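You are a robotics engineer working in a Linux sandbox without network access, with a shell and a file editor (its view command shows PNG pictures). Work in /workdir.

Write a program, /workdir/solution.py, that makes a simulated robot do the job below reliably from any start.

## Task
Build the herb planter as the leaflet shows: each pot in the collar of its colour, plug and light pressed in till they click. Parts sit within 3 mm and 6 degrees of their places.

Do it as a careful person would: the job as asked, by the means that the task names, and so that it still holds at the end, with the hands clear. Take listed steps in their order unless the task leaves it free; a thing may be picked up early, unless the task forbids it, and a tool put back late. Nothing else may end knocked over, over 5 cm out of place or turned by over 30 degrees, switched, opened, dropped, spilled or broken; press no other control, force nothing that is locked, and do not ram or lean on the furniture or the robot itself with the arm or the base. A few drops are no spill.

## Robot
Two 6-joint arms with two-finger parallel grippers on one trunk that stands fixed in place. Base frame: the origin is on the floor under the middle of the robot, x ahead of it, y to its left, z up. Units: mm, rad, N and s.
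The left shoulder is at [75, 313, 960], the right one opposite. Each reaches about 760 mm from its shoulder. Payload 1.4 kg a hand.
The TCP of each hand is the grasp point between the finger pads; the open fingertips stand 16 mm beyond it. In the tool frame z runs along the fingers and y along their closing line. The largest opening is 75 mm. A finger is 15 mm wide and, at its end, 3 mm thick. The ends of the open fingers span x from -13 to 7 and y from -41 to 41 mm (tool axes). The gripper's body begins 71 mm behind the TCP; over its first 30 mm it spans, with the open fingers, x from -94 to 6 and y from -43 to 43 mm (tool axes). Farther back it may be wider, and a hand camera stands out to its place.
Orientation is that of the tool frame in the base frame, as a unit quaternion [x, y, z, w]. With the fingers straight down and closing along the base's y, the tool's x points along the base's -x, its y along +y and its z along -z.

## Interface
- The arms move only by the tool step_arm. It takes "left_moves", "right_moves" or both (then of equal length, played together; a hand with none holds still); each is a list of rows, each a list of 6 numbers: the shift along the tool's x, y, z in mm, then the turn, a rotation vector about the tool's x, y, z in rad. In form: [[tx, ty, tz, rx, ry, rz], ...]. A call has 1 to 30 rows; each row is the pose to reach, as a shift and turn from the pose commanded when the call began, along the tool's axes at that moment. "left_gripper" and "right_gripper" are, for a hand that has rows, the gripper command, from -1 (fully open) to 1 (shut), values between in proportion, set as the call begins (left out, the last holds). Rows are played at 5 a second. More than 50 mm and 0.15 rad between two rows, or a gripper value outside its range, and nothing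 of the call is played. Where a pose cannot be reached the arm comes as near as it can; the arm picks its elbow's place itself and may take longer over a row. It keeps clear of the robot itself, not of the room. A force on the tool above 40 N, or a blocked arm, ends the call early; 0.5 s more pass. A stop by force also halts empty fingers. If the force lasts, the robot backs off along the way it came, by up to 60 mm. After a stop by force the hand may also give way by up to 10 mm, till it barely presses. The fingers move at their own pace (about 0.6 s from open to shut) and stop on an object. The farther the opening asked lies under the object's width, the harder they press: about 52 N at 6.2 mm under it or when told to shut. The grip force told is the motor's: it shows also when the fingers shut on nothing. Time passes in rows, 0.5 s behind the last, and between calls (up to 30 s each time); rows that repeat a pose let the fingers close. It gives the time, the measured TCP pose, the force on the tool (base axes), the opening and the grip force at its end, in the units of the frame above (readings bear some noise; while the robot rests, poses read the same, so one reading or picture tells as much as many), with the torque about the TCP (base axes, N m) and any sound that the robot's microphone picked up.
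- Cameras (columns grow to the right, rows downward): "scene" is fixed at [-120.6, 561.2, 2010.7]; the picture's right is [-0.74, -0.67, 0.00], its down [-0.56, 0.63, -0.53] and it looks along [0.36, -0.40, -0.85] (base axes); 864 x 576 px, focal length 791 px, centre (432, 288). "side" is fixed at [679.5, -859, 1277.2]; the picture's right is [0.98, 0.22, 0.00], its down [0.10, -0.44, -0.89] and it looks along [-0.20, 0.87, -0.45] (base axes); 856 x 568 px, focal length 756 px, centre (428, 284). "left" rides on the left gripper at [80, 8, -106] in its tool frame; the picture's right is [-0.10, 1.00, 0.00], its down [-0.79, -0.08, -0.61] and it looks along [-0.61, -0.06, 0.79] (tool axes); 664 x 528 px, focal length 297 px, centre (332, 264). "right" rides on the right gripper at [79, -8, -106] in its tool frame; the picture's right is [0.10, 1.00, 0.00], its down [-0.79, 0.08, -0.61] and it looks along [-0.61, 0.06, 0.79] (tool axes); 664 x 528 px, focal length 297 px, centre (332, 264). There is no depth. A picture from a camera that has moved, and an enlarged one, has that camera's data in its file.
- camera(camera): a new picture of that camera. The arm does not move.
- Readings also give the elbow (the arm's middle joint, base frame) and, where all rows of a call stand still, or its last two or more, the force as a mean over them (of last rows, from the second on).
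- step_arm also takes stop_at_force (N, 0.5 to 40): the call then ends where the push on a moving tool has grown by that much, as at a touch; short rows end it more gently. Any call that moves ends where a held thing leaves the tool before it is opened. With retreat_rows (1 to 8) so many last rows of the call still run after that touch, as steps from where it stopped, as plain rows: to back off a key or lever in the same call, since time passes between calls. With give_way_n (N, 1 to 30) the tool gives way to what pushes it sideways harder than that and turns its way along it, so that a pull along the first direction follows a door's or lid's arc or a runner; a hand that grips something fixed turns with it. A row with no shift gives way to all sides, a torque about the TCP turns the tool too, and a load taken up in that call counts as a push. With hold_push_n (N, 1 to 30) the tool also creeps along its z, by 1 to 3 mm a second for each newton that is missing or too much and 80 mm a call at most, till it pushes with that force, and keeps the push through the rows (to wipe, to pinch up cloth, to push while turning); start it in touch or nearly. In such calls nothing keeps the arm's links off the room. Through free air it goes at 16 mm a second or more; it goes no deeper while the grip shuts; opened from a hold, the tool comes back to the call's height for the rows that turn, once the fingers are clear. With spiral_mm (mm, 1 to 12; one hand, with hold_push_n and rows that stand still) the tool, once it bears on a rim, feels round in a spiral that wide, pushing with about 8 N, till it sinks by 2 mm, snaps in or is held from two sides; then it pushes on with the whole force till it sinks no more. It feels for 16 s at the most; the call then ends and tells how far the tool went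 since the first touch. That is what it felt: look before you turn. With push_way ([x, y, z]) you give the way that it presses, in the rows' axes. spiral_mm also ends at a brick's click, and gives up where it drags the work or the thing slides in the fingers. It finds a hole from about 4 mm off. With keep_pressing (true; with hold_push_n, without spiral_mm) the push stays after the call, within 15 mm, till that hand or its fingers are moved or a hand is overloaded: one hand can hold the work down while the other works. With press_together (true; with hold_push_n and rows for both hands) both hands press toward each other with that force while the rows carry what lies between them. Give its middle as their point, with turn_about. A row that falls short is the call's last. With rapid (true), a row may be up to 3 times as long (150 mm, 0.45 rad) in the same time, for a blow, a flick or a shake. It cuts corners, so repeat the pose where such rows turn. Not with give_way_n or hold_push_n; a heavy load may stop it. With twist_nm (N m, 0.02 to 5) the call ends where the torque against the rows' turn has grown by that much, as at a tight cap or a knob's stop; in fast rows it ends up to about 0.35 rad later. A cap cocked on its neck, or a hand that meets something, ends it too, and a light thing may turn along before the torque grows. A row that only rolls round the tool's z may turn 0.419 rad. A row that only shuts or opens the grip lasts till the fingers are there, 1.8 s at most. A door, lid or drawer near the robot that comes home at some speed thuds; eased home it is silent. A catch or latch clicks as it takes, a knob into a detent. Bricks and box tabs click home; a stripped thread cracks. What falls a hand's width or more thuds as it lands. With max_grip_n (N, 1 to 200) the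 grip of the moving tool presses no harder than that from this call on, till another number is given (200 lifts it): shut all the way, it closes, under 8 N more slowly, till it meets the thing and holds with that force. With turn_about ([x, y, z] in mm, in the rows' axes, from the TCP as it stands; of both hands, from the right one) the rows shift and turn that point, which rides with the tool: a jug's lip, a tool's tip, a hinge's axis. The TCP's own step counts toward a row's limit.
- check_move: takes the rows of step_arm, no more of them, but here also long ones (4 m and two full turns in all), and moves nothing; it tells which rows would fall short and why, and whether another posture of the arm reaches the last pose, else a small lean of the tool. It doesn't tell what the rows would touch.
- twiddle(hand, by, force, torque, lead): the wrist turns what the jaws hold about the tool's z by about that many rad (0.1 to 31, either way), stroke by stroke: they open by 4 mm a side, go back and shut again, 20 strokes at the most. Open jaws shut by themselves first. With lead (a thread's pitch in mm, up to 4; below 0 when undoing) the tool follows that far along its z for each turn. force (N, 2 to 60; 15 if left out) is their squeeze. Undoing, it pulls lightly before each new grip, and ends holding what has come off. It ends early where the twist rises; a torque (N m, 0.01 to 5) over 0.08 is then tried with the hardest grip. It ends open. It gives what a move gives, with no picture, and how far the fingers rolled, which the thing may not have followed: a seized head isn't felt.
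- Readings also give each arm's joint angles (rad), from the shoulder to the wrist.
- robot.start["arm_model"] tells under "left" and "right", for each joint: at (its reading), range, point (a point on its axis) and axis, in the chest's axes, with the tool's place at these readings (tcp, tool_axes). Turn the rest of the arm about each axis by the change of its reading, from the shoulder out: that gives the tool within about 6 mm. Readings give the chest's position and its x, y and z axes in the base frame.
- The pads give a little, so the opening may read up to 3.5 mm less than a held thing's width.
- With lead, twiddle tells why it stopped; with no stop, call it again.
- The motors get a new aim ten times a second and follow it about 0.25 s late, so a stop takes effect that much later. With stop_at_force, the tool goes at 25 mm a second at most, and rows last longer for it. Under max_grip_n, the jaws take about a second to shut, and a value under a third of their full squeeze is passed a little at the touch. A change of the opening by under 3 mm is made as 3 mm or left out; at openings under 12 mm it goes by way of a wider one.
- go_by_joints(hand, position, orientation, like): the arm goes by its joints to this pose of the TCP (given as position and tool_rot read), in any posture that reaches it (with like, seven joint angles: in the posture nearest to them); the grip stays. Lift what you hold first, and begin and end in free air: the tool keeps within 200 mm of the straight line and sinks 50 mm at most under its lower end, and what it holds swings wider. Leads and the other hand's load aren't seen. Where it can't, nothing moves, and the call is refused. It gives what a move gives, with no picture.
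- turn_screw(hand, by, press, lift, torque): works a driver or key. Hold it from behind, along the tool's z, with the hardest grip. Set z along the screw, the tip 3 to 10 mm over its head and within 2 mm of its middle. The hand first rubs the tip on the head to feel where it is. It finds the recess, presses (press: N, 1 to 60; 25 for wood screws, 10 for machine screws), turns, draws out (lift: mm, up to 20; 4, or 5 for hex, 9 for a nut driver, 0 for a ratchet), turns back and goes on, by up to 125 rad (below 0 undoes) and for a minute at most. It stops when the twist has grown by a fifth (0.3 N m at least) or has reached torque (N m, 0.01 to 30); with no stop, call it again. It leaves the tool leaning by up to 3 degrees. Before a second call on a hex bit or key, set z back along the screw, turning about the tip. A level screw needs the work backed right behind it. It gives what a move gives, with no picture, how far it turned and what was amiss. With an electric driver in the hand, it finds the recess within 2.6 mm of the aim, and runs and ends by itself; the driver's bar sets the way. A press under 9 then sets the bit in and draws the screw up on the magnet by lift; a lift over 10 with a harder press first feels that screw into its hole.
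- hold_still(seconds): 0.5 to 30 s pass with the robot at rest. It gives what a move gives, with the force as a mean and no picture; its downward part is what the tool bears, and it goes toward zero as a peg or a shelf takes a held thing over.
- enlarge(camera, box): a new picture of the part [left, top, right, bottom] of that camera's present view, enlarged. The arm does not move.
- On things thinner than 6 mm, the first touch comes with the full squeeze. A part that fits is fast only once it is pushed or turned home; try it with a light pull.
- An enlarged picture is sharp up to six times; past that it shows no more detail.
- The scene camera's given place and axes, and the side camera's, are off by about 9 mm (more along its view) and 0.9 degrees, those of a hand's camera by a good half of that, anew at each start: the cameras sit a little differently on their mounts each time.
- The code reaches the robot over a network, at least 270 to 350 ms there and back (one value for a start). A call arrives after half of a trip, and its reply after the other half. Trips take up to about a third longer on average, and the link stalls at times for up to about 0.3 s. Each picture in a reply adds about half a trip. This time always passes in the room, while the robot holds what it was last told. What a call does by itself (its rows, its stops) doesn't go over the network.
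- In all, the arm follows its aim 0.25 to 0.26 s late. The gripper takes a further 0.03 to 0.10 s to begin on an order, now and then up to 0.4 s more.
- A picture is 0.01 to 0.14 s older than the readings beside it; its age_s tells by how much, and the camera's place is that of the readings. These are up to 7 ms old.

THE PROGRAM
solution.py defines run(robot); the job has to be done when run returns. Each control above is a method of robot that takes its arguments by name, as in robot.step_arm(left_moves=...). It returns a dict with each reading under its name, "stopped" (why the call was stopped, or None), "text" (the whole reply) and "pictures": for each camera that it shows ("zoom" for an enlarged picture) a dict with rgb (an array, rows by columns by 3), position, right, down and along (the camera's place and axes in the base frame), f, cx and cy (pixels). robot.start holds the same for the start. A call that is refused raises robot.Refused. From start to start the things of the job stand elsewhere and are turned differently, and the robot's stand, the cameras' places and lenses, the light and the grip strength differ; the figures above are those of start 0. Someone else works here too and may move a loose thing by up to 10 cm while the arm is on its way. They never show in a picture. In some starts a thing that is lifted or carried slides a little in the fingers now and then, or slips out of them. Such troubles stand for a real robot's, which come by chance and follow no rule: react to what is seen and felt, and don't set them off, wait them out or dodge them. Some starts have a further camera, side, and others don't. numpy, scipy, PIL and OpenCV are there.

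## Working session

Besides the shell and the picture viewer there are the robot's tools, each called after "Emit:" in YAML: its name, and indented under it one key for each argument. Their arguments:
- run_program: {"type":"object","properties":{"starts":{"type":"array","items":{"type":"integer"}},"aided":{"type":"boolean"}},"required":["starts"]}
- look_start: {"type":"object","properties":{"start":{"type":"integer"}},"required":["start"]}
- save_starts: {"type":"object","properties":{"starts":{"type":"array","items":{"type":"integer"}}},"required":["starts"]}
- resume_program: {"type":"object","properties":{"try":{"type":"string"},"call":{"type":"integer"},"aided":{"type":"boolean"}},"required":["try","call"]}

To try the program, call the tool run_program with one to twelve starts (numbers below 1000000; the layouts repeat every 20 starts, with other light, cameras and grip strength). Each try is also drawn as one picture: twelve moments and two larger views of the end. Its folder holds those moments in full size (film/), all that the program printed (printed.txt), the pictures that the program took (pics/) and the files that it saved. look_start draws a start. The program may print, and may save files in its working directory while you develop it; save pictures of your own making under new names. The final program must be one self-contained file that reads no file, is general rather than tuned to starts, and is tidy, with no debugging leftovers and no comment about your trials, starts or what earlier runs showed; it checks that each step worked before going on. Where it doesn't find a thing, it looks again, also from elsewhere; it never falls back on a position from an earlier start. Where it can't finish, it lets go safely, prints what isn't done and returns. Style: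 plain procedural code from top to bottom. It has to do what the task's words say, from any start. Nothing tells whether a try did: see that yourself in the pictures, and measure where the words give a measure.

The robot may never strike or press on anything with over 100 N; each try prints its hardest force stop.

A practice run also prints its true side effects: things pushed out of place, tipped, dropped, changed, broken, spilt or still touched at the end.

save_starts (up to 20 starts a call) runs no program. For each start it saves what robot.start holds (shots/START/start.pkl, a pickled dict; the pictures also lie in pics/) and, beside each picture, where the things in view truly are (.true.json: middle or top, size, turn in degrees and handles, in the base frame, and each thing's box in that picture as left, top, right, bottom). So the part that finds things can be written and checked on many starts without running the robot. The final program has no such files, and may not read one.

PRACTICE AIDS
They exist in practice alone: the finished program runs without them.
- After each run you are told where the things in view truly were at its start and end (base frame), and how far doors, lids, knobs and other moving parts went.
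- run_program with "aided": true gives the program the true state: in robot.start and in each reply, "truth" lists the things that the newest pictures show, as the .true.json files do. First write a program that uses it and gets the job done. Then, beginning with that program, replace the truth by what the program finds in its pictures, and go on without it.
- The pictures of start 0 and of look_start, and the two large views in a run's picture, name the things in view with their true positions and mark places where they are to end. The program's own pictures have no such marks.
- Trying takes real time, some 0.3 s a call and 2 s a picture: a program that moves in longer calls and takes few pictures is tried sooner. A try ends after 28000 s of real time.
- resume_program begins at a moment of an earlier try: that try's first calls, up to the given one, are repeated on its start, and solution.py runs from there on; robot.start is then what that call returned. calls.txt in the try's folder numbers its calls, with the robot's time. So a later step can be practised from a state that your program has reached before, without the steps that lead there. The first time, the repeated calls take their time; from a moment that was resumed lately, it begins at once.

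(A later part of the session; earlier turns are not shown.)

```bash
cd /workdir; wc -l src/*.py; df -h . | tail -1; cat src/p1_model.py
```

```text
  320 src/p1_model.py
  404 src/p2_world.py
  171 src/p3_motion.py
  185 src/p4_find.py
  164 src/p5_plan.py
  263 src/p6_steps.py
 1507 total
/dev/vda        252G   42G   40G  52% /
"""Builds the herb planter: deck, four pots, water gauge, filler plug, light.

The parts' shapes are known; where they are is found in the pictures. Every look
fits the shapes' edges to the pictures, and so corrects the parts' poses, the
cameras' poses and the arms' joint errors together. Units: mm, rad, N.
"""
import collections
import contextlib
import functools
import itertools

import cv2
import numpy as np
from scipy.spatial import ConvexHull
from scipy.spatial.transform import Rotation

DEG = np.pi / 180
UP = np.array([0., 0., 1.])


class Trouble(Exception):
    """A step that cannot be finished."""


# ---------------------------------------------------------------- poses (4 x 4 matrices)

def turn(vector):
    return cv2.Rodrigues(np.array(vector, float))[0]


def pose(position=(0, 0, 0), axes=np.eye(3)):
    T = np.eye(4)
    T[:3, :3], T[:3, 3] = axes, position
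    return T


def upright(x, y, z, yaw=0.):
    return pose((x, y, z), turn([0, 0, yaw]))


def inverse(T):
    return pose(-T[:3, :3].T @ T[:3, 3], T[:3, :3].T)


def carried(T, points):
    return np.asarray(points, float) @ T[:3, :3].T + T[:3, 3]


def shifted(T, by):
    return pose(T[:3, 3] + by, T[:3, :3])


def as_step(T):
    """A pose as six numbers: its shift and its rotation vector."""
    return np.r_[T[:3, 3], Rotation.from_matrix(T[:3, :3]).as_rotvec()]


def unit(v):
    return v / np.maximum(np.linalg.norm(v, axis=-1, keepdims=True), 1e-9)


def tilt_of(T):
    return np.arccos(np.clip(T[2, 2], -1, 1))


# ---------------------------------------------------------------- shapes

def hull(colour, corners, bevel=0.):
    """A convex solid: the hull of the corners, grown by the bevel."""
    corners = np.array(corners, float)
    h = ConvexHull(corners)
    edges = [corners[np.delete(h.simplices[i], k)]
             for i, near in enumerate(h.neighbors) for k, j in enumerate(near)
             if i < j and h.equations[i, :3] @ h.equations[j, :3] < .9999]
    middle = corners.mean(0)
    return dict(colour=colour, bevel=bevel, edges=edges, middle=middle,
                planes=np.unique(h.equations.round(6), axis=0) - [0, 0, 0, bevel],
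                radius=np.linalg.norm(corners - middle, axis=1).max() + 2 * bevel)


def box(colour, xs, ys, zs, bevel=0.):
    spans = [(min(span) + bevel, max(span) - bevel) for span in (xs, ys, zs)]
    return hull(colour, list(itertools.product(*spans)), bevel)


def drum(colour, zs, radii, bore=0., at=(0, 0), bevel=0.):
    """An upright cylinder or cone, with a bore if one is given."""
    radii = np.broadcast_to(radii, 2).astype(float)
    return dict(colour=colour, bevel=bevel, zs=zs, radii=radii, bore=bore,
                middle=np.r_[at, np.mean(zs)], radius=np.hypot(radii.max(), (zs[1] - zs[0]) / 2))


def ring(radius, z, count=16, at=(0, 0)):
    a = np.arange(count) * 2 * np.pi / count
    return np.c_[at[0] + radius * np.cos(a), at[1] + radius * np.sin(a), np.full(count, z)]


def frame(half_x, half_y, z, at=(0, 0), pitch=20):
    xs, ys = (np.linspace(-h, h, int(2 * h / pitch) + 2) for h in (half_x, half_y))
    points = [(x, y, z) for x in xs for y in ys if abs(x) == half_x or abs(y) == half_y]
    return np.array(points) + np.r_[at, 0]


# Each part's origin is the middle of its foot. The x of trough and deck points to the
# end with the small holes, their y to the back, where the light's socket is.
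COLLARS = {"green": (-125, 0), "purple": (-60, 0), "yellow": (5, 0), "orange": (70, 0)}
POTS = {"parsley pot": "orange", "chive pot": "yellow", "thyme pot": "purple", "basil pot": "green"}
ROUND = (*POTS, "gauge", "plug")
GAUGE_HOLE, PLUG_HOLE, SOCKET = (133, 20), (133, -20), (0, 60.4)
RIM, LEDGE, PLATE, COLLAR, BUSH = 70, 62, 5, 14, 9
BOARD, BOARD_THICKNESS = np.array([395, 165]), 11


def part_shapes():
    shapes = {
        "board": [box("board", *np.outer(BOARD, (-1, 1)), (-BOARD_THICKNESS, 0), .5)],
        "trough": [box("white", (-165, 165), (-50, -46), (0, RIM), 1),
                   box("white", (-165, 165), (46, 50), (0, RIM), 1),
                   box("white", (-165, -161), (-50, 50), (0, RIM), 1),
                   box("white", (161, 165), (-50, 50), (0, RIM), 1),
                   box("white", (-163, 163), (-48, 48), (0, 4)),
                   box("white", (-14.4, 14.4), (49, 70.8), (25, RIM), .5)],
        "deck": [box("deck", (-160, 160), (-45, 45), (0, PLATE))],
        "deck holder": [box("wood", (x - 5, x + 5), (-40, 40), (0, 11.9)) for x in (-92.5, 37.5)],
        "plug": [drum("blue", (0, 8), (9.2, 10), bevel=.3), drum("blue", (8, 21.2), 13.3, bevel=1)],
        "gauge": [drum("white", (0, 45), 6, bevel=.5), drum("white", (45, 58), 10.5, bevel=.5),
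                  drum("glass", (58, 85.6), 6, bevel=.5)],
        "gauge holder": [drum("wood", (0, 46), 13.6, bevel=.5)],
        "light": [box("metal", (-9.8, 9.8), (-5.9, 5.9), (0, 170.5), .8),
                  box("white", (-9.8, 9.8), (-50, 5.9), (170.5, 180), 2),
                  box("white", (-95.1, 95.1), (-76.2, -45), (168.4, 182.2), 5)],
        "light holder": [box("wood", (-16, 16), (-14.5, 14.5), (0, 35), .5)]}
    for pot, colour in POTS.items():
        shapes["deck"] += [drum("dark", (0, PLATE - .01), 22.1, 22, COLLARS[colour]),
                           drum(colour, (PLATE, COLLAR), 25.9, 22, COLLARS[colour], .4)]
        shapes[pot] = [drum(colour, (0, 45), (16.5, 21.3)), drum(colour, (45, 60), 25.45, 22.3, bevel=.5),
                       drum("soil", (46, 57), 22.4)]
    for at, bore in ((GAUGE_HOLE, 6.5), (PLUG_HOLE, 10.5)):
        shapes["deck"] += [drum("dark", (0, BUSH - .5), bore + .1, bore, at),
                           drum("deck", (PLATE, BUSH), bore + 4, bore + .05, at)]
    shapes["deck"][0]["holes"] = [(s["middle"], s["bore"]) for s in shapes["deck"] if s["colour"] == "dark"]
    return shapes


# Corners of a finger's pieces: x and z in the tool frame, and the finger's thickness there.
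FINGER_END = [(-5, 16, 2.6), (5.3, 16, 2.6), (-16, 5, 4.8), (4.8, -8, 7.4), (-25.5, -8, 7.4)]
FINGER_MIDDLE = [(5, -8, 7.6), (-27, -8, 7.6), (7, -38, 22), (-60, -38, 18)]
FINGER_ROOT = [(7, -38, 22), (-60, -38, 18), (7, -66, 32), (-98, -66, 28), (-98, -52, 22)]
HAND_BODY = [box("robot", (-96, 8), (-46, 46), (-92, -66)), box("robot", (-92, -4), (-38, 38), (-205, -92)),
             box("robot", (-10, 80), (-14, 14), (-130, -114)), box("robot", (84, 104), (-24, 24), (-136, -108))]
LINKS = [box("robot", (-45, 45), (-42, 42), (-45, 310)), box("robot", (-75, 40), (-45, 45), (-45, 290)),
         hull("robot", [(x, y, z) for x, z in ((45, -38), (45, 110), (-108, 110), (-108, 35), (-55, -38))
                        for y in (-45, 45)])]


@functools.lru_cache(None)
def hand_shapes(opening):
    return [hull(colour, [(x, side * (opening / 2 + y), z) for x, z, thick in corners for y in (0, thick)])
            for colour, corners in (("finger", FINGER_END), ("robot", FINGER_MIDDLE), ("robot", FINGER_ROOT))
            for side in (1, -1)] + HAND_BODY


# Colours: log brightness and its spread; log red/green and log blue/green; their spread
# along and across the way of growing saturation. The vivid ones would pale in bright
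# light, so for them the cameras' squeezing of the highlights is undone first.
VIVID = {"green": (4.7, .7, -.7, -.86, .18, .09), "purple": (4.7, .7, .47, .67, .15, .09),
         "yellow": (5., .65, .36, -1.46, .24, .1), "orange": (4.8, .65, 1.03, -.88, .18, .1),
         "blue": (4.9, .6, -.67, .68, .15, .09)}
COLOURS = {"white": (5.4, .22, .01, -.03, .05, .045), "deck": (4.7, .42, .03, -.03, .05, .045),
           "dark": (3.7, .35, .02, -.04, .09, .06), "finger": (3.9, .4, .02, -.02, .08, .06),
           "board": (4.9, .4, .16, -.25, .06, .045), "wood": (4.9, .3, .24, -.44, .07, .045),
           "soil": (4.3, .4, .17, -.22, .09, .06), "red": (4.9, .35, .55, -.03, .16, .07), **VIVID}


def part_marks():
    """For each part: groups of points that show a colour (True) or do not show it (False)."""
    marks = {
        "board": [("board", True, frame(385, 155, 0, pitch=30)), ("board", False, frame(412, 182, 0, pitch=30))],
        "trough": [("white", True, np.vstack([frame(161, 46, RIM), frame(161, 46, 3)])),
                   ("white", False, np.vstack([frame(172, 57, RIM), frame(172, 57, 0)]))],
        "deck": [(colour, True, ring(24, COLLAR, at=at)) for colour, at in COLLARS.items()]
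        + [("deck", True, frame(154, 39, PLATE))],
        "plug": [("blue", True, np.vstack([ring(10, 21, 8), ring(5, 15, 4)])), ("blue", False, ring(22, 16))],
        "gauge": [("white", True, ring(8, 57, 8)), ("red", True, ring(1, 70, 3)),
                  ("white", False, ring(20, 52)), ("red", False, ring(13, 70))],
        "light": [("white", True, frame(89, 11, 180, (0, -60.6), 12)), ("white", True, frame(5, 18, 178, (0, -18), 8)),
                  ("white", False, np.array([p for p in frame(104, 26, 176, (0, -60.6), 12) if abs(p[0]) > 19 or p[1] < -60])),
                  ("white", False, np.array([p for p in frame(19, 24, 176, (0, -8), 8) if p[1] > -30]))],
        "gauge holder": [("wood", True, np.vstack([ring(9, 12, 6), ring(9, 28, 6)]))],
        "light holder": [("wood", True, np.vstack([frame(12, 11, 12), frame(13, 12, 30)]))]}
    for pot, colour in POTS.items():
        marks[pot] = [(colour, True, ring(24, 59)), (colour, False, ring(14, 60)), (colour, False, ring(36, 56)),
                      ("soil", True, ring(15, 58))]
    return marks


MARKS = part_marks()
# The round parts as they lie on their sides over a point of the board, their tops toward x.
LYING = {name: pose((0, 0, height), turn([0, (90 - slope) * DEG, 0]))
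         for name, height, slope in (("plug", 13.3, 0), ("gauge", 8, 3), *[(pot, 16.2, 11.2) for pot in POTS])}


def ray_to_solid(solid, eye, ways):
    """How far each ray goes till it meets the solid (inf where it misses)."""
    if "planes" in solid:
        normals, offsets = solid["planes"][:, :3], solid["planes"][:, 3]
        slope = ways @ normals.T + 1e-12
        t = -(normals @ eye + offsets) / slope
        enter, leave = np.where(slope < 0, t, -np.inf).max(1), np.where(slope > 0, t, np.inf).min(1)
        met = (enter < leave) & (enter > 0)
        for middle, bore in solid.get("holes", ()):
            met &= np.linalg.norm((eye + enter[:, None] * ways - middle)[:, :2], axis=1) > bore + .01
        return np.where(met, enter, np.inf)
    (z0, z1), (r0, r1), bore = solid["zs"], solid["radii"], solid["bore"]
    eye = eye - np.r_[solid["middle"][:2], z0]
    found = []
    for z, radius in ((0, r0), (z1 - z0, r1)):
        t = (z - eye[2]) / (ways[:, 2] + 1e-12)
        off = np.linalg.norm(eye[:2] + t[:, None] * ways[:, :2], axis=1)
        found.append(np.where((off <= radius) & (off >= bore), t, np.inf))
    for radius, taper, sign in ((r0, (r1 - r0) / (z1 - z0), -1), (bore, 0, 1))[:2 if bore else 1]:
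        level = radius + taper * eye[2]
        a = ways[:, 0] ** 2 + ways[:, 1] ** 2 - (taper * ways[:, 2]) ** 2 + 1e-12
        b = ways[:, :2] @ eye[:2] - taper * level * ways[:, 2]
        root = b * b - a * (eye[:2] @ eye[:2] - level * level)
        t = (-b + sign * np.sqrt(np.maximum(root, 0))) / a
        z = eye[2] + t * ways[:, 2]
        found.append(np.where((root > 0) & (z >= 0) & (z <= z1 - z0), t, np.inf))
    return np.where(np.array(found) > 0, found, np.inf).min(0)


def distance_to_solid(solid, points):
    """About how far each point lies outside the solid (below 0: inside)."""
    if "planes" in solid:
        over = points @ solid["planes"][:, :3].T + solid["planes"][:, 3]
    else:
        off = np.linalg.norm(points[:, :2] - solid["middle"][:2], axis=1)
        over = np.c_[off - np.interp(points[:, 2], solid["zs"], solid["radii"]),
                     solid["zs"][0] - points[:, 2], points[:, 2] - solid["zs"][1]]
    two = np.sort(over, axis=1)[:, -2:]
    return np.where(two[:, 0] > 0, np.minimum(np.hypot(*two.T), 1.25 * two[:, 1]), two[:, 1])


def edge_points(solid, eye, pitch):
    """Points along the solid's edges and outline as seen from the eye: places, tangents, edge numbers."""
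    bevel, lines, runs = solid["bevel"], solid.get("edges", []), []
    if "zs" in solid:
        (z0, z1), (r0, r1), bore, at = solid["zs"], solid["radii"], solid["bore"], solid["middle"][:2]
        ends = [(r0 - bevel, z0 + bevel), (r1 - bevel, z1 - bevel)]
        for radius, z in ends + [(bore + bevel, z) for _, z in ends if bore]:
            circle = ring(1, 0, max(12, int(2 * np.pi * radius / pitch)))
            runs.append((circle * radius + np.r_[at, z], np.cross(UP, circle)))
        e = eye - np.r_[at, z0]
        half = np.arccos(np.clip((r0 + (r1 - r0) / (z1 - z0) * e[2]) / np.hypot(*e[:2]), -1, 1))
        lines = [np.array([np.r_[at + radius * np.array([np.cos(a), np.sin(a)]), z] for radius, z in ends])
                 for a in np.arctan2(e[1], e[0]) + np.array([-half, half])]
    for a, b in lines:
        count = max(2, int(np.linalg.norm(b - a) / pitch))
        share = (np.arange(count) + .5) / count * .92 + .04
        runs.append((a + share[:, None] * (b - a), np.tile(unit(b - a), (count, 1))))
    return (np.vstack([r[0] for r in runs]), np.vstack([r[1] for r in runs]),
            np.concatenate([np.full(len(r[0]), k) for k, r in enumerate(runs)]))


# ---------------------------------------------------------------- the arms

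SIDES = {"left": 1, "right": -1}
OTHER = {"left": "right", "right": "left"}
UPPER_ARM, FOREARM, FOREARM_SLANT = 264., np.hypot(245, 60), np.arctan2(60, 245)
SHOULDER_OUT, WRIST, WRIST_TO_TCP = 20., 74., np.array([44., 0, 166.3])
TOOL_AHEAD = np.array([[0, 0, 1], [0, 1, 0], [-1, 0, 0.]])
JOINT_LOW = np.array([-2.4, -1.4, .72, -1.42, -1.4, -1.93])    # for planning: the elbow keeps some bend
JOINT_HIGH = np.array([2.4, 1.9, 2.6, 1.42, 1.4, 1.93])
JOINT_SPARE = np.array([.1, .1, .36, .1, .1, .1])              # how much farther the joints may be commanded


def arm_chain(hand, q):
    """The tool's pose at the joint angles q, and each joint's point and axis."""
    base = POSE[hand + " mount"][:3, :3] @ turn([0, 0, q[0]])
    upper = base @ turn([0, q[1], 0])
    fore = upper @ turn([0, q[2] - FOREARM_SLANT, 0])
    wrist = upper @ turn([0, q[2] + q[3] - np.pi / 2, 0])
    tool = wrist @ turn([0, 0, q[4]]) @ TOOL_AHEAD @ turn([0, 0, q[5]])
    points = np.cumsum([POSE[hand + " mount"][:3, 3], base[:, 0] * SHOULDER_OUT, upper[:, 2] * UPPER_ARM, fore[:, 2] * FOREARM,
                        wrist[:, 0] * WRIST, np.zeros(3)], axis=0)
    axes = np.array([base[:, 2], base[:, 1], base[:, 1], base[:, 1], wrist[:, 2], tool[:, 2]])
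    return pose(points[5] + tool @ WRIST_TO_TCP, tool), points, axes


def arm_solids(hand, q, opening):
    """The hand's and the arm's solids, as (pose, solid)."""
    T, points, axes = arm_chain(hand, q)
    solids = [(T, solid) for solid in hand_shapes(round(opening, 1))]
    for start, end, link in zip(points[1:], points[2:], LINKS):
        along = unit(end - start)
        solids.append((pose(start, np.c_[np.cross(axes[1], along), axes[1], along]), link))
    return solids


def joints_for(hand, T):
    """Joint angles for a tool pose; out of reach, the elbow comes out straight."""
    T = inverse(POSE[hand + " mount"]) @ T
    w = T[:3, 3] - T[:3, :3] @ WRIST_TO_TCP
    swing = np.arctan2(w[1], w[0])
    tool = turn([0, 0, -swing]) @ T[:3, :3]
    pitch, yaw = np.arctan2(-tool[2, 2], tool[0, 2]), np.arcsin(np.clip(tool[1, 2], -1, 1))
    rest = (turn([0, pitch, 0]) @ turn([0, 0, yaw]) @ TOOL_AHEAD).T @ tool
    out, up = np.hypot(w[0], w[1]) - SHOULDER_OUT - WRIST * np.cos(pitch), w[2] + WRIST * np.sin(pitch)
    bend = np.arccos(np.clip((out ** 2 + up ** 2 - UPPER_ARM ** 2 - FOREARM ** 2) / (2 * UPPER_ARM * FOREARM), -1, 1))
    shoulder = np.arctan2(out, up) - np.arctan2(FOREARM * np.sin(bend), UPPER_ARM + FOREARM * np.cos(bend))
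    elbow = bend + FOREARM_SLANT
    return np.array([swing, shoulder, elbow, pitch - shoulder - elbow + np.pi / 2, yaw,
                     np.arctan2(rest[1, 0], rest[0, 0])])


def leaning(heading, lean):
    """Tool axes with the closing line level and the fingers leaning from straight down toward the heading."""
    return turn([0, 0, heading]) @ turn([0, -lean, 0]) @ np.diag([-1., 1, -1])
```

```bash
cd /workdir; cat src/p6_steps.py
```

```text
# ---------------------------------------------------------------- the steps

CLICKING = ("plug", "light")
CLICKED = set()


def look(robot, name, point, radius, which=None):
    """Corrects the world by close-ups of the place, and makes sure that the part is not gone from it."""
    for camera in cameras()[2:]:
        loosen(camera + " camera", .3, .015)
    for part in anchors()[1:]:
        loosen(part, .15, .05)
    pictures, before = pictures_of(robot, point, radius, which), snapshot()
    matches = fit(pictures, anchors())[name]
    found, expected, _ = matches.sum((0, 2))
    if PARENT[name] in SIDES and found < .62 * expected:     # it may have slid in the fingers
        unslid = snapshot()
        restore(before)
        loosen(name, 6, 6)
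        slid = fit(pictures, anchors())[name]
        if slid[:, 0].sum() > max(1.25 * found + 10, .55 * slid[:, 1].sum()):
            matches = slid
        else:
            restore(unslid)
    if is_gone(name, matches):
        MISSED.add(name)
        raise Trouble(f"the {name} is not where it was")


def look_at(robot, name, margin, which=None):
    points = outline(solids_of(name))
    radius = np.linalg.norm(np.ptp(points, axis=0)) / 2
    look(robot, name, (points.min(0) + points.max(0)) / 2, min(radius + margin, 170), which)


def foot_of(name):
    return frame(160, 45, 0, pitch=400) if name == "deck" else np.zeros((1, 3))


def miss_of(name, place):
    """How far the part's foot is from the place: sideways, and above it."""
    miss = carried(where(name), foot_of(name)) - carried(pose_of(place), foot_of(name))
    return np.linalg.norm(miss[:, :2], axis=1).max(), miss[:, 2].max()


def depth_in(name, place):
    """How deep the part's foot sticks in the place."""
    aside, above = miss_of(name, place)
    return place.depth - above if aside < 12 else -np.inf


def sunk_by(name):
    """How far the part has to rise to be free of what it sticks in."""
    others = solids_of(*[other for other in placed_things() if other not in (name, "board")])
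    return next((up for up in range(0, 60, 2) if clearance(solids_at(name, shifted(where(name), (up + 3) * UP)), others, 2) > 1), 0)


def is_done(name):
    if not is_known(name) or PARENT[name] != SPECS[name].host:
        return False
    if name in CLICKING:
        return name in CLICKED
    return np.hypot(*miss_of(name, seat_of(name))) < 2.8 and tilt_of(POSE[name]) < 5 * DEG


def draw_out(robot, hand, name, depth):
    """Draws a part out of its socket by a light pull along it; any sideways force would wedge it."""
    clear, pull = where(name)[2, 3] + depth + 3, 2.5
    for _ in range(14):
        foot = where(name)[:3, 3]
        if foot[2] > clear:
            return
        go(robot, hand, dithered([JOINTS[hand] - SAG[hand] + push_for(hand, foot, pull * UP)] * 3, 1, 6))
        pull = 3 if where(name)[2, 3] > foot[2] + 3 else min(pull + 1, 8)
    raise Trouble(f"the {name} does not come out")


def lift(robot, hand, name, depth):
    """Lifts the held part clear of what it sticks in so deep."""
    lifted = shifted(where(hand), (depth + 23) * UP)
    if name == "light":
        draw_out(robot, hand, name, depth)
    glide(robot, hand, lifted, 3)
    settle(robot, hand, lifted, 6, 1)


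def pick_up(robot, hand, name, hold, grip):
    TRIED[name, hand].append(where(name) @ grip)
    set_grip(robot, hand, hold.width + 18)
    hovers = [backed_off(where(name) @ grip, back) for back in (70, 58, 45)]
    travel(robot, hand, next((T for T in hovers if slack(hand, T) > -.08), hovers[-1]))
    for back in (30, 0):
        loosen(name, np.hypot(*where(name)[:2, :3]), 0)
        look_at(robot, name, 45, [hand, "scene"])
        glide(robot, hand, backed_off(where(name) @ grip, back))
        settle(robot, hand, backed_off(where(name) @ grip, back), 1.2, 1.1)
    if name != "light":     # from so near, the camera sees only the shade under the light's bar
        look_at(robot, name, 25, [hand])
    settle(robot, hand, where(name) @ grip, 1.2, 1.1)
    if not -6 < set_grip(robot, hand, 0, hold.squeeze) - hold.width < 3:
        let_go(robot, hand, hold.width + 18)
        raise Trouble(f"the fingers did not meet the {name} squarely")
    depth = sunk_by(name)
    MOVED[name] = hold, Place(PARENT[name], POSE[name], depth)
    leave_holder(name)
    set_thing(name, hand, where(name), 1.5, 1.5)
    lift(robot, hand, name, depth)
    look_at(robot, name, 25, [hand, "scene"])


def feel_in(robot, hand, T, foot, radius, force=2.):
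    """Lowers the tool to T, where the foot of its load touches, and spirals round there under a light push."""
    push = push_for(hand, foot, -force * UP)
    spiral = [aim_for(hand, shifted(T, radius * k / 21 * turn([0, 0, k * .9])[0])) - SAG[hand] + push * min(1, k / 3)
              for k in range(22)]
    play(robot, hand, dithered(line_to(hand, T, 1.5) + spiral + [aim_for(hand, T) - SAG[hand] + push], 1.1, 4))


def put_in(robot, hand, name, place):
    """Carries the held part to the place and lowers it in, while the other hand's camera watches."""
    depth = place.depth

    def tool_at(height):
        return shifted(pose_of(place), height * UP) @ inverse(POSE[name])

    def check(slip):
        loosen(name, slip, slip)
        loosen("trough", (slip, slip, 0), (0, 0, slip / 4))
        look(robot, name, pose_of(place)[:3, 3] + (depth + 10) * UP, 170 if name == "deck" else 65)
        return miss_of(name, place)

    travel(robot, hand, tool_at(depth + 25))
    mouth = frame(160, 45, depth + 1) if name == "deck" else ring(max(MOVED[name][0].width / 2, 14), depth + 3)
    with contextlib.suppress(Trouble):
        travel(robot, OTHER[hand], viewpoint(OTHER[hand], carried(pose_of(place), mouth), tool_at(0)))
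    settle(robot, hand, tool_at(depth + 25), 3)
    check(3)
    for attempt in range(5):
        for _ in range(3):
            settle(robot, hand, tool_at(depth + 6), 1., 1.3, carried(POSE[name], foot_of(name)), 2)
            if check(.5)[0] < (3 if name in POTS or not depth else 1.2):
                break
        if not depth:
            break
        if name in POTS:
            glide(robot, hand, tool_at(depth - 12), 2)
        else:
            feel_in(robot, hand, tool_at(depth - .5), where(name)[:3, 3], 1.5 + .5 * attempt)
        if check(1.5)[1] < depth - 2.5:
            break
    else:
        raise Trouble(f"the {name} does not go in")
    glide(robot, hand, tool_at(-3), 2)
    check(1.5)


def press_home(robot, hand, name, since):
    """Presses the held part straight down, harder each time, till it clicks."""
    point = carried(where(name), (0, -8 if name == "light" else 0, 0))      # the light's socket overhangs the trough
    for force in (15, 21, 26, 30, 34, 38):
        if not clicked(since):
            rest, push = JOINTS[hand] - SAG[hand], push_for(hand, point, -force * UP)
            play(robot, hand, [rest + push * part for part in (.2, .4, .6, .75, .9, 1, 1, 1, .75, .5, .25, 0)])
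    if clicked(since):
        CLICKED.add(name)


def clicked(since):
    return any(line.startswith("heard") and ("snap" in line or "click" in line)
               for text in HEARD[since:] for line in text.splitlines())


def let_go(robot, hand, opening):
    """Eases the arm, opens the fingers and draws them away."""
    glide(robot, hand, where(hand))
    set_grip(robot, hand, opening)
    glide(robot, hand, backed_off(where(hand), 45), 3)


def release(robot, hand, name, place):
    if name in CLICKED:
        set_thing(name, place.host, pose_of(place), .3, .3)
    else:
        set_thing(name, place.host, where(name), 2, 2)
    let_go(robot, hand, MOVED[name][0].width + (7 if place.depth else 18))
    look_at(robot, name, 25)


def move_part(robot, name, hand, hold, grip, place):
    travel(robot, OTHER[hand], lookout(OTHER[hand], 1))
    pick_up(robot, hand, name, hold, grip)
    since = len(HEARD)
    put_in(robot, hand, name, place)
    if name in CLICKING and place.depth:
        press_home(robot, hand, name, since)
    release(robot, hand, name, place)


def set_down(robot, hand, name):
    """Lowers the held part straight onto whatever is under it."""
    solids, below = solids_of(hand, name), obstacles_for(hand)
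    for drop in range(0, 300, 2):
        if clearance([(shifted(T, -drop * UP), solid) for T, solid in solids], below, 2) < 2:
            play(robot, hand, dithered(line_to(hand, shifted(where(hand), -drop * UP), 3), 1, 6))
            break


def put_back(robot, hand, name):
    """Takes the held part back to where it came from or, failing that, sets it down where it is."""
    origin, seat = MOVED[name][1], seat_of(name)
    try:
        travel(robot, OTHER[hand], lookout(OTHER[hand], 1))
        if depth_in(name, origin) > 0:
            glide(robot, hand, shifted(where(hand), -miss_of(name, origin)[1] * UP), 2)
        else:
            if depth_in(name, seat) > -20:
                lift(robot, hand, name, depth_in(name, seat))
            put_in(robot, hand, name, origin)
    except Trouble as trouble:
        print("Trouble:", trouble)
        set_down(robot, hand, name)
    release(robot, hand, name, seat if depth_in(name, seat) > 0 else origin)


def empty_hands(robot):
    for hand in SIDES:
        for name in load_of(hand):
            hold = MOVED[name][0]
            if set_grip(robot, hand, 0, hold.squeeze) > hold.width / 2:
                put_back(robot, hand, name)
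            else:
                forget(name)
                set_grip(robot, hand, OPEN / 2)


def run(robot):
    start_world(robot.start)
    for table in (CLICKED, MISSED, MOVED, TRIED):
        table.clear()
    to_do, troubles = list(SPECS), collections.Counter()
    for _ in range(30):
        try:
            empty_hands(robot)
            if "board" not in POSE:
                survey(robot)
            take_stock(robot)
            to_do = [name for name in SPECS if not is_done(name)]
            if not to_do:
                break
            step = [name for name in to_do if name in POTS] if to_do[0] in POTS else to_do[:1]
            move_part(robot, *next_move(step))
        except (Trouble, robot.Refused) as trouble:
            print("Trouble:", trouble)
            troubles[str(trouble)] += 1
            if troubles[str(trouble)] == 5:
                break
    with contextlib.suppress(Trouble, robot.Refused):
        empty_hands(robot)
        for hand in SIDES:
            travel(robot, hand, lookout(hand, 1))
    print("Not done: " + ", ".join(to_do) if to_do else "The planter is built.")
```

```bash
cd /workdir; cat src/p3_motion.py
```

```text
# ---------------------------------------------------------------- moving

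STIFFNESS = np.array([80., 80, 80, 11, 11, 11]) * 1000      # of the joints, N mm per rad
DITHER = np.array([.010, .031, -.019, -.020, .016, .014])    # shakes the joints free of their friction
OPEN = 75.
BEHIND_BOARD = hull("robot", [(x, y, z) for x in (-260, 260) for y, z in ((172, -20), (330, 260), (500, 260), (500, -20))])


def aim_for(hand, T):
    """The joint readings at which the tool truly is at T."""
    return joints_for(hand, T) - JOINT_ERROR[hand]


def slack(hand, T):
    """How far the nearest joint stays from its limit at the pose T (below 0: out of reach)."""
    q = aim_for(hand, T)
    return min((q - JOINT_LOW).min(), (JOINT_HIGH - q).min())


def subdivide(hand, path, step, angle):
    """The path of joint angles without its start, in steps of at most so many mm and rad."""
    rows = []
    for a, b in zip(path, path[1:]):
        gap = as_step(inverse(arm_chain(hand, a)[0]) @ arm_chain(hand, b)[0])
        count = int(max(np.linalg.norm(gap[:3]) / step, np.linalg.norm(gap[3:]) / angle, np.abs(b - a).max() / angle))
        rows += list(np.linspace(a, b, count + 2)[1:])
    return rows


def play(robot, hand, path, **options):
    """Commands these joint angles in turn. Tells why it was stopped, if it was."""
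    rows = subdivide(hand, [COMMAND[hand], *np.clip(path, JOINT_LOW - JOINT_SPARE, JOINT_HIGH + JOINT_SPARE)], 45, .142)
    for first in range(0, len(rows), 30):
        origin, part = inverse(arm_chain(hand, COMMAND[hand])[0]), rows[first:first + 30]
        moves = [as_step(origin @ arm_chain(hand, q)[0]).tolist() for q in part]
        take_readings(robot.step_arm(**{hand + "_moves": moves}, **options))
        COMMAND[hand] = part[-1]
        if READ["stopped"] or "out of reach" in READ["text"]:
            COMMAND[hand] = JOINTS[hand]
            return READ["stopped"] or "out of reach"
    return None


def go(robot, hand, path):
    stopped = play(robot, hand, path)
    if stopped:
        raise Trouble(f"the {hand} arm fell short: {stopped}")


def set_grip(robot, hand, opening, force=200):
    """Sets the opening, or shuts (opening 0) with the force. Tells the opening that comes of it."""
    order = {hand + "_gripper": 1 - 2 * min(opening, OPEN) / OPEN, "max_grip_n": force}
    play(robot, hand, [COMMAND[hand]] * (8 if force > 10 else 16), **order)
    return READ[hand + "_grip_width"]


def dithered(path, size, fade=12):
    """The path with a dither on it that dies away at the end."""
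    path = list(path) + [path[-1]] * fade
    return [q + DITHER * size * (-1) ** k * min(1, (len(path) - 1 - k) / fade) for k, q in enumerate(path)]


def line_to(hand, T, step):
    """Joint commands that take the tool straight from where it is to T."""
    start = where(hand)
    gap = as_step(inverse(start) @ T)
    count = int(max(np.linalg.norm(gap[:3]), np.linalg.norm(gap[3:]) * 300) / step) + 1
    return [aim_for(hand, start @ pose(gap[:3] * s, turn(gap[3:] * s))) - SAG[hand]
            for s in np.linspace(0, 1, count + 1)[1:]]


def glide(robot, hand, T, step=4, size=1.):
    """Goes straight and slowly to T, dithering lightly."""
    go(robot, hand, dithered(line_to(hand, T, step), size, 6))


def settle(robot, hand, T, tolerance=1.5, size=1.5, points=((0, 0, 0),), tries=4):
    """Dithers in free air till these points of the tool are where they are at the pose T."""
    sag = SAG[hand]
    for _ in range(tries):
        go(robot, hand, dithered(line_to(hand, T, 8), size))
        SAG[hand] = np.clip(SAG[hand] + .6 * (JOINTS[hand] - aim_for(hand, T)), -.07, .07)
        if np.linalg.norm(carried(where(hand), points) - carried(T, points), axis=1).max() < tolerance:
            return
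    if np.linalg.norm((where(hand) - T)[:3, 3]) > 12:
        SAG[hand] = sag
        raise Trouble(f"something is in the way of the {hand} hand")


def push_for(hand, point, force):
    """How far the joints must be commanded beyond where they are to exert the force at the point."""
    _, points, axes = arm_chain(hand, JOINTS[hand] + JOINT_ERROR[hand])
    return np.cross(axes, point - points) @ force / STIFFNESS


def outline(solids):
    for _, solid in solids:
        if "outline" not in solid:
            solid["outline"] = edge_points(solid, np.array([999., 0, 0]), 7)[0]
    return np.vstack([carried(T, solid["outline"]) for T, solid in solids])


def clearance(solids, obstacles, least=40.):
    """The least distance between two sets of solids, or `least` if it is more."""
    middles = np.array([np.r_[carried(T, s["middle"]), s["radius"]] for T, s in solids + obstacles])
    ours, theirs = middles[:len(solids), None], middles[None, len(solids):]
    close = np.linalg.norm((ours - theirs)[..., :3], axis=2) < (ours + theirs)[..., 3] + least
    solids, obstacles = list(itertools.compress(solids, close.any(1))), list(itertools.compress(obstacles, close.any(0)))
    for group, others in ((solids, obstacles), (obstacles, solids)) if solids else ():
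        points = outline(others)
        for T, solid in group:
            near = points[((points - carried(T, solid["middle"])) ** 2).sum(1) < (solid["radius"] + max(least, 0)) ** 2]
            if len(near):
                least = min(least, distance_to_solid(solid, carried(inverse(T), near)).min() - solid["bevel"] * ("zs" in solid))
    return least


def load_of(hand):
    return [name for name in placed_things() if PARENT[name] == hand]


def obstacles_for(hand, but=()):
    """What the hand must keep clear of, apart from the other arm."""
    solids = solids_of(*[name for name in placed_things() if name not in but and PARENT[name] != hand])
    return solids + [(where("board"), BEHIND_BOARD)] if "board" in POSE else solids


def detours(hand, start, goal):
    """Poses to go by, the lowest and nearest first. A load stays over the board."""
    def overhang(T):
        return max([140] + [abs((inverse(where("board")) @ T @ POSE[name])[1, 3]) for name in load_of(hand)])

    def usable(T):
        return slack(hand, T) > -.1 and overhang(T) < max(overhang(start), overhang(goal)) + 2

    top = max(start[2, 3], goal[2, 3])
    for level, up, back in ((0, 0, 0), (.5, 0, 0), (1, 0, 0), (0, 30, 0), (1, 25, 0), (0, 0, 60), (.5, 60, 0), (0, 60, 60),
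                            (1, 60, 60), (0, 110, 40), (0, 110, 120), (0, 180, 80), (0, 180, 200), (0, 260, 200)):
        yield filter(usable, [shifted(T, (up + level * (top - T[2, 3])) * UP
                                      + back * unit((where(hand + " mount") - T)[:3, 3] * [1, 1, 0])) for T in (start, goal)])


def travel(robot, hand, goal):
    """Takes the tool, with what it holds, through free air to the pose."""
    obstacles, other, start = obstacles_for(hand), solids_of(OTHER[hand]), where(hand)

    def room_at(q):
        T = arm_chain(hand, q + JOINT_ERROR[hand])[0]
        load = [solid for name in load_of(hand) for solid in solids_at(name, T @ POSE[name])]
        solids = arm_solids(hand, q + JOINT_ERROR[hand], READ[hand + "_grip_width"]) + load
        return clearance(solids, obstacles, clearance(solids, other, 60) - 20), T[:3, 3]

    ends = [room_at(aim_for(hand, T)) for T in (start, goal)]
    best = (-np.inf, None)
    for vias in detours(hand, start, goal):
        path = [aim_for(hand, T) for T in (start, *vias, goal)]
        spare = np.inf
        for q in subdivide(hand, path, 20, .08):
            room, point = room_at(q)
            spare = min(spare, room + 2 - min(22, *[end + .25 * np.linalg.norm(point - at) for end, at in ends]))
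            if spare < best[0]:
                break
        best = max(best, (spare, path), key=lambda b: b[0])
        if spare >= 0:
            break
    if best[0] < -14 or slack(hand, goal) < -.25:
        raise Trouble(f"the {hand} arm has no free way")
    path = [q - SAG[hand] for q in best[1] for _ in range(2)]
    go(robot, hand, subdivide(hand, path, *((20, .07) if load_of(hand) else (30, .1))))
```

```bash
cd /workdir; cat src/p5_plan.py
```

```text
# ---------------------------------------------------------------- choosing grips and viewpoints

# Where a part is held (x, y, and how low the fingertips go), how wide it is there, and how hard it is squeezed.
Hold = collections.namedtuple("Hold", "at width squeeze")
# How a part may be held (the best way first), what it sits in, where, and how deep it goes in. In the leaflet's order.
Spec = collections.namedtuple("Spec", "holds host seat depth")
POT_HOLDS = [Hold((0, 0, 47), 50.9, 7), Hold((0, 0, 16), 37.5, 15)]
SPECS = {"deck": Spec([Hold((*COLLARS["yellow"], PLATE + 1), 51.8, 200)], "trough", (0, 0, LEDGE), RIM - LEDGE),
         **{pot: Spec(POT_HOLDS, "deck", (*COLLARS[colour], COLLAR - 45), 45) for pot, colour in POTS.items()},
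         "gauge": Spec([Hold((0, 0, 62), 12, 30)], "deck", (*GAUGE_HOLE, BUSH - 45), 45),
         "plug": Spec([Hold((0, 0, 10), 26.6, 200)], "deck", (*PLUG_HOLE, BUSH - 8), 8),
         "light": Spec([Hold((0, 0, 164), 19.6, 200)], "trough", (*SOCKET, RIM - 35), 35)}
Place = collections.namedtuple("Place", "host pose depth")
Plan = collections.namedtuple("Plan", "name hand hold grip place")     # grip: the tool's pose in the part's frame
MOVED = {}                              # for the parts that were picked up: by which hold, and from which place
TRIED = collections.defaultdict(list)   # for a part and a hand: the tool's poses at the grips tried
PAD, TIPS = np.array([-1., 0, 9]), np.array([[5.3, 0, 16], [-5, 0, 16]])


def is_lying(T):
    return tilt_of(T) > 55 * DEG


def seat_of(name):
    return Place(SPECS[name].host, upright(*SPECS[name].seat), SPECS[name].depth)


def pose_of(place):
    return where(place.host) @ place.pose


def grip_on(hold, heading, lean):
    """The tool's pose in the part's frame when it holds it."""
    axes = leaning(heading, lean)
    return pose(hold.at - np.r_[(axes @ PAD)[:2], (TIPS @ axes[2]).min()], axes)


def backed_off(T, by):
    return shifted(T, by * unit(UP - T[:3, 2]))


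def strain(hand, T):
    """How awkward the pose is for the arm."""
    q = aim_for(hand, T)
    return np.inf if slack(hand, T) < 0 else 3 * q[4] ** 2 + 40 * max(0, .25 - slack(hand, T))


def crowding(hand, T, opening, part, others):
    """How near the hand at T and on its way there comes to the part (but for its fingertips) and to the others."""
    room = 14
    for back in (0, 20, 55):
        solids = arm_solids(hand, joints_for(hand, backed_off(T, back)), opening)
        room = clearance(solids[2:6], part, clearance(solids[:6], others, room))
        room = clearance(solids[6:], part + others, 2 * room) / 2
        if room < 2:
            return np.inf
    return 20 / room


def least(options, cheap, dear):
    """The option with the least sum of two costs, and that sum; the dear one is reckoned only where it matters."""
    best = (np.inf, None)
    for cost, option in sorted(((cheap(option), option) for option in options), key=lambda pair: pair[0]):
        if cost + 1.4 >= best[0]:
            break
        best = min(best, (cost + dear(option), option), key=lambda pair: pair[0])
    return best


def plan_move(name, start, place):
    """Chooses the hand, the grip on the part at the start and its turn at the place; None if no arm can do it."""
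    spec, goal, plans = SPECS[name], pose_of(place), []
    headings = [90 * DEG] if name == "light" else np.arange(0, 360, 7.5) * DEG
    if is_lying(goal):
        leans = np.outer((1, -1), np.arange(60, 111, 10) + 45 * (tilt_of(start) > 135 * DEG)).ravel()
    else:
        leans = np.arange(10, 76 if is_lying(start) else 66, 5)
    for hand, hold, lean in itertools.product(SIDES, spec.holds[:None if is_lying(goal) else 1], leans * DEG):
        def reach(T, grip):
            tool = T @ grip
            if tool[2, 2] > -.3 or abs(tool[2, 1]) > .4:
                return np.inf
            above = min(slack(hand, shifted(tool, (spec.depth + 25) * UP)), slack(hand, backed_off(tool, 45)))
            return strain(hand, tool) + 2.5 * np.arccos(-tool[2, 2]) + 20 * tool[2, 1] ** 2 if above > 0 else np.inf

        def taking(grip):
            again = sum(3 * np.exp(-((start @ grip - T)[:3, :3] ** 2).sum() / .25) for T in TRIED[name, hand])
            return again + crowding(hand, start @ grip, hold.width + 18, solids_at(name, start), obstacles_for(hand, [name]))

        def leaving(T, grip):
            part = solids_at(name, T) + solids_of(place.host)
            return crowding(hand, T @ grip, hold.width + 7, part, obstacles_for(hand, [name, place.host]))

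        grips = [grip_on(hold, heading, lean) for heading in headings]
        if name in ROUND:
            cost, grip = least(grips, lambda g: reach(start, g), taking)
            more, spin = least(headings if cost < np.inf else [], lambda s: reach(goal @ upright(0, 0, 0, s), grip),
                               lambda s: leaving(goal @ upright(0, 0, 0, s), grip))
        else:
            cost, grip = least(grips, lambda g: reach(start, g) + reach(goal, g), lambda g: taking(g) + leaving(goal, g))
            more, spin = 0, 0.
        if cost + more < np.inf:
            turned = place._replace(pose=place.pose @ upright(0, 0, 0, spin))
            plans.append((cost + more + 50 * spec.holds.index(hold), Plan(name, hand, hold, grip, turned)))
    return min(plans, key=lambda plan: plan[0])[1] if plans else None


def free_spots(name, attitude):
    """Clear places along the board for the part in this attitude, the roomiest and nearest to both arms first."""
    others, spots = solids_of(*[other for other in placed_things() if other not in (name, "board")]), []
    for x, y in itertools.product(range(-240, 241, 60), range(-110, 1, 22)):
        place = Place("board", upright(x, y, 0) @ attitude, 0)
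        room = clearance(solids_at(name, pose_of(place)), others, 70)
        far = max(np.linalg.norm((where(hand + " mount") - pose_of(place))[:2, 3]) for hand in SIDES)
        if room > 15:
            spots.append((far - 4 * room, x, place))
    spots.sort(key=lambda spot: spot[0])
    return [place for k, (_, x, place) in enumerate(spots) if all(x != better[1] for better in spots[:k])]


def first_move(name, start, stops):
    """Plans the first move of a way to the seat: straight there, or else by one place each of some lists of stops."""
    plan = plan_move(name, start, seat_of(name))
    if plan:
        return plan
    for k, places in enumerate(stops):
        for place in places:
            plan = plan_move(name, start, place)
            if plan and first_move(name, pose_of(place), stops[:k]):
                return plan
    return None


def next_move(names):
    """Plans to seat one of the parts, or to stand it between the arms, or to lay it so that it can be stood up."""
    for name in names:
        headings = np.array([0, 180, -40, 220]) * DEG if is_lying(where(name)) else []
        lying = [place for heading in headings for place in free_spots(name, upright(0, 0, 0, heading) @ LYING[name])[:6]]
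        plan = first_move(name, where(name), [free_spots(name, np.eye(4))[:4], lying])
        if plan:
            return plan
    raise Trouble("neither hand can take the " + " or the ".join(names))


def viewpoint(hand, points, work):
    """A pose from which this hand's camera sees the points, across the view of the other hand at the pose `work`."""
    target, other = points.mean(0), OTHER[hand]
    busy = [solid for up in (0, 70) for solid in arm_solids(other, joints_for(other, shifted(work, up * UP)), OPEN)]
    obstacles, along = obstacles_for(hand), unit(target - carried(work, POSE[other + " camera"][:3, 3]))
    options = []
    for heading, drop, far in itertools.product(np.arange(-110, 111, 10) * DEG, np.array([25, 35, 45, 55]) * DEG, (220, 280, 350)):
        axes, way = leaning(heading, 75 * DEG - drop), leaning(heading, 90 * DEG - drop)[:, 2]
        T = pose(target - far * way - axes @ POSE[hand + " camera"][:3, 3], axes)
        options.append((T, far / 40 + 8 * (way @ along) ** 2))

    def dear(option):
        eye, solids = carried(option[0], POSE[hand + " camera"][:3, 3]), arm_solids(hand, joints_for(hand, option[0]), OPEN)
        hidden = first_hits(eye, unit(points - eye), busy + obstacles)[0] < np.linalg.norm(points - eye, axis=1) - 4
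        return 1.4 + 15 * hidden.mean() if min(clearance(solids, obstacles), clearance(solids, busy, 60) - 25) > 25 else np.inf

    option = least(options, lambda option: option[1] + .4 * strain(hand, option[0]), dear)[1]
    return lookout(hand, 1) if option is None else option[0]
```

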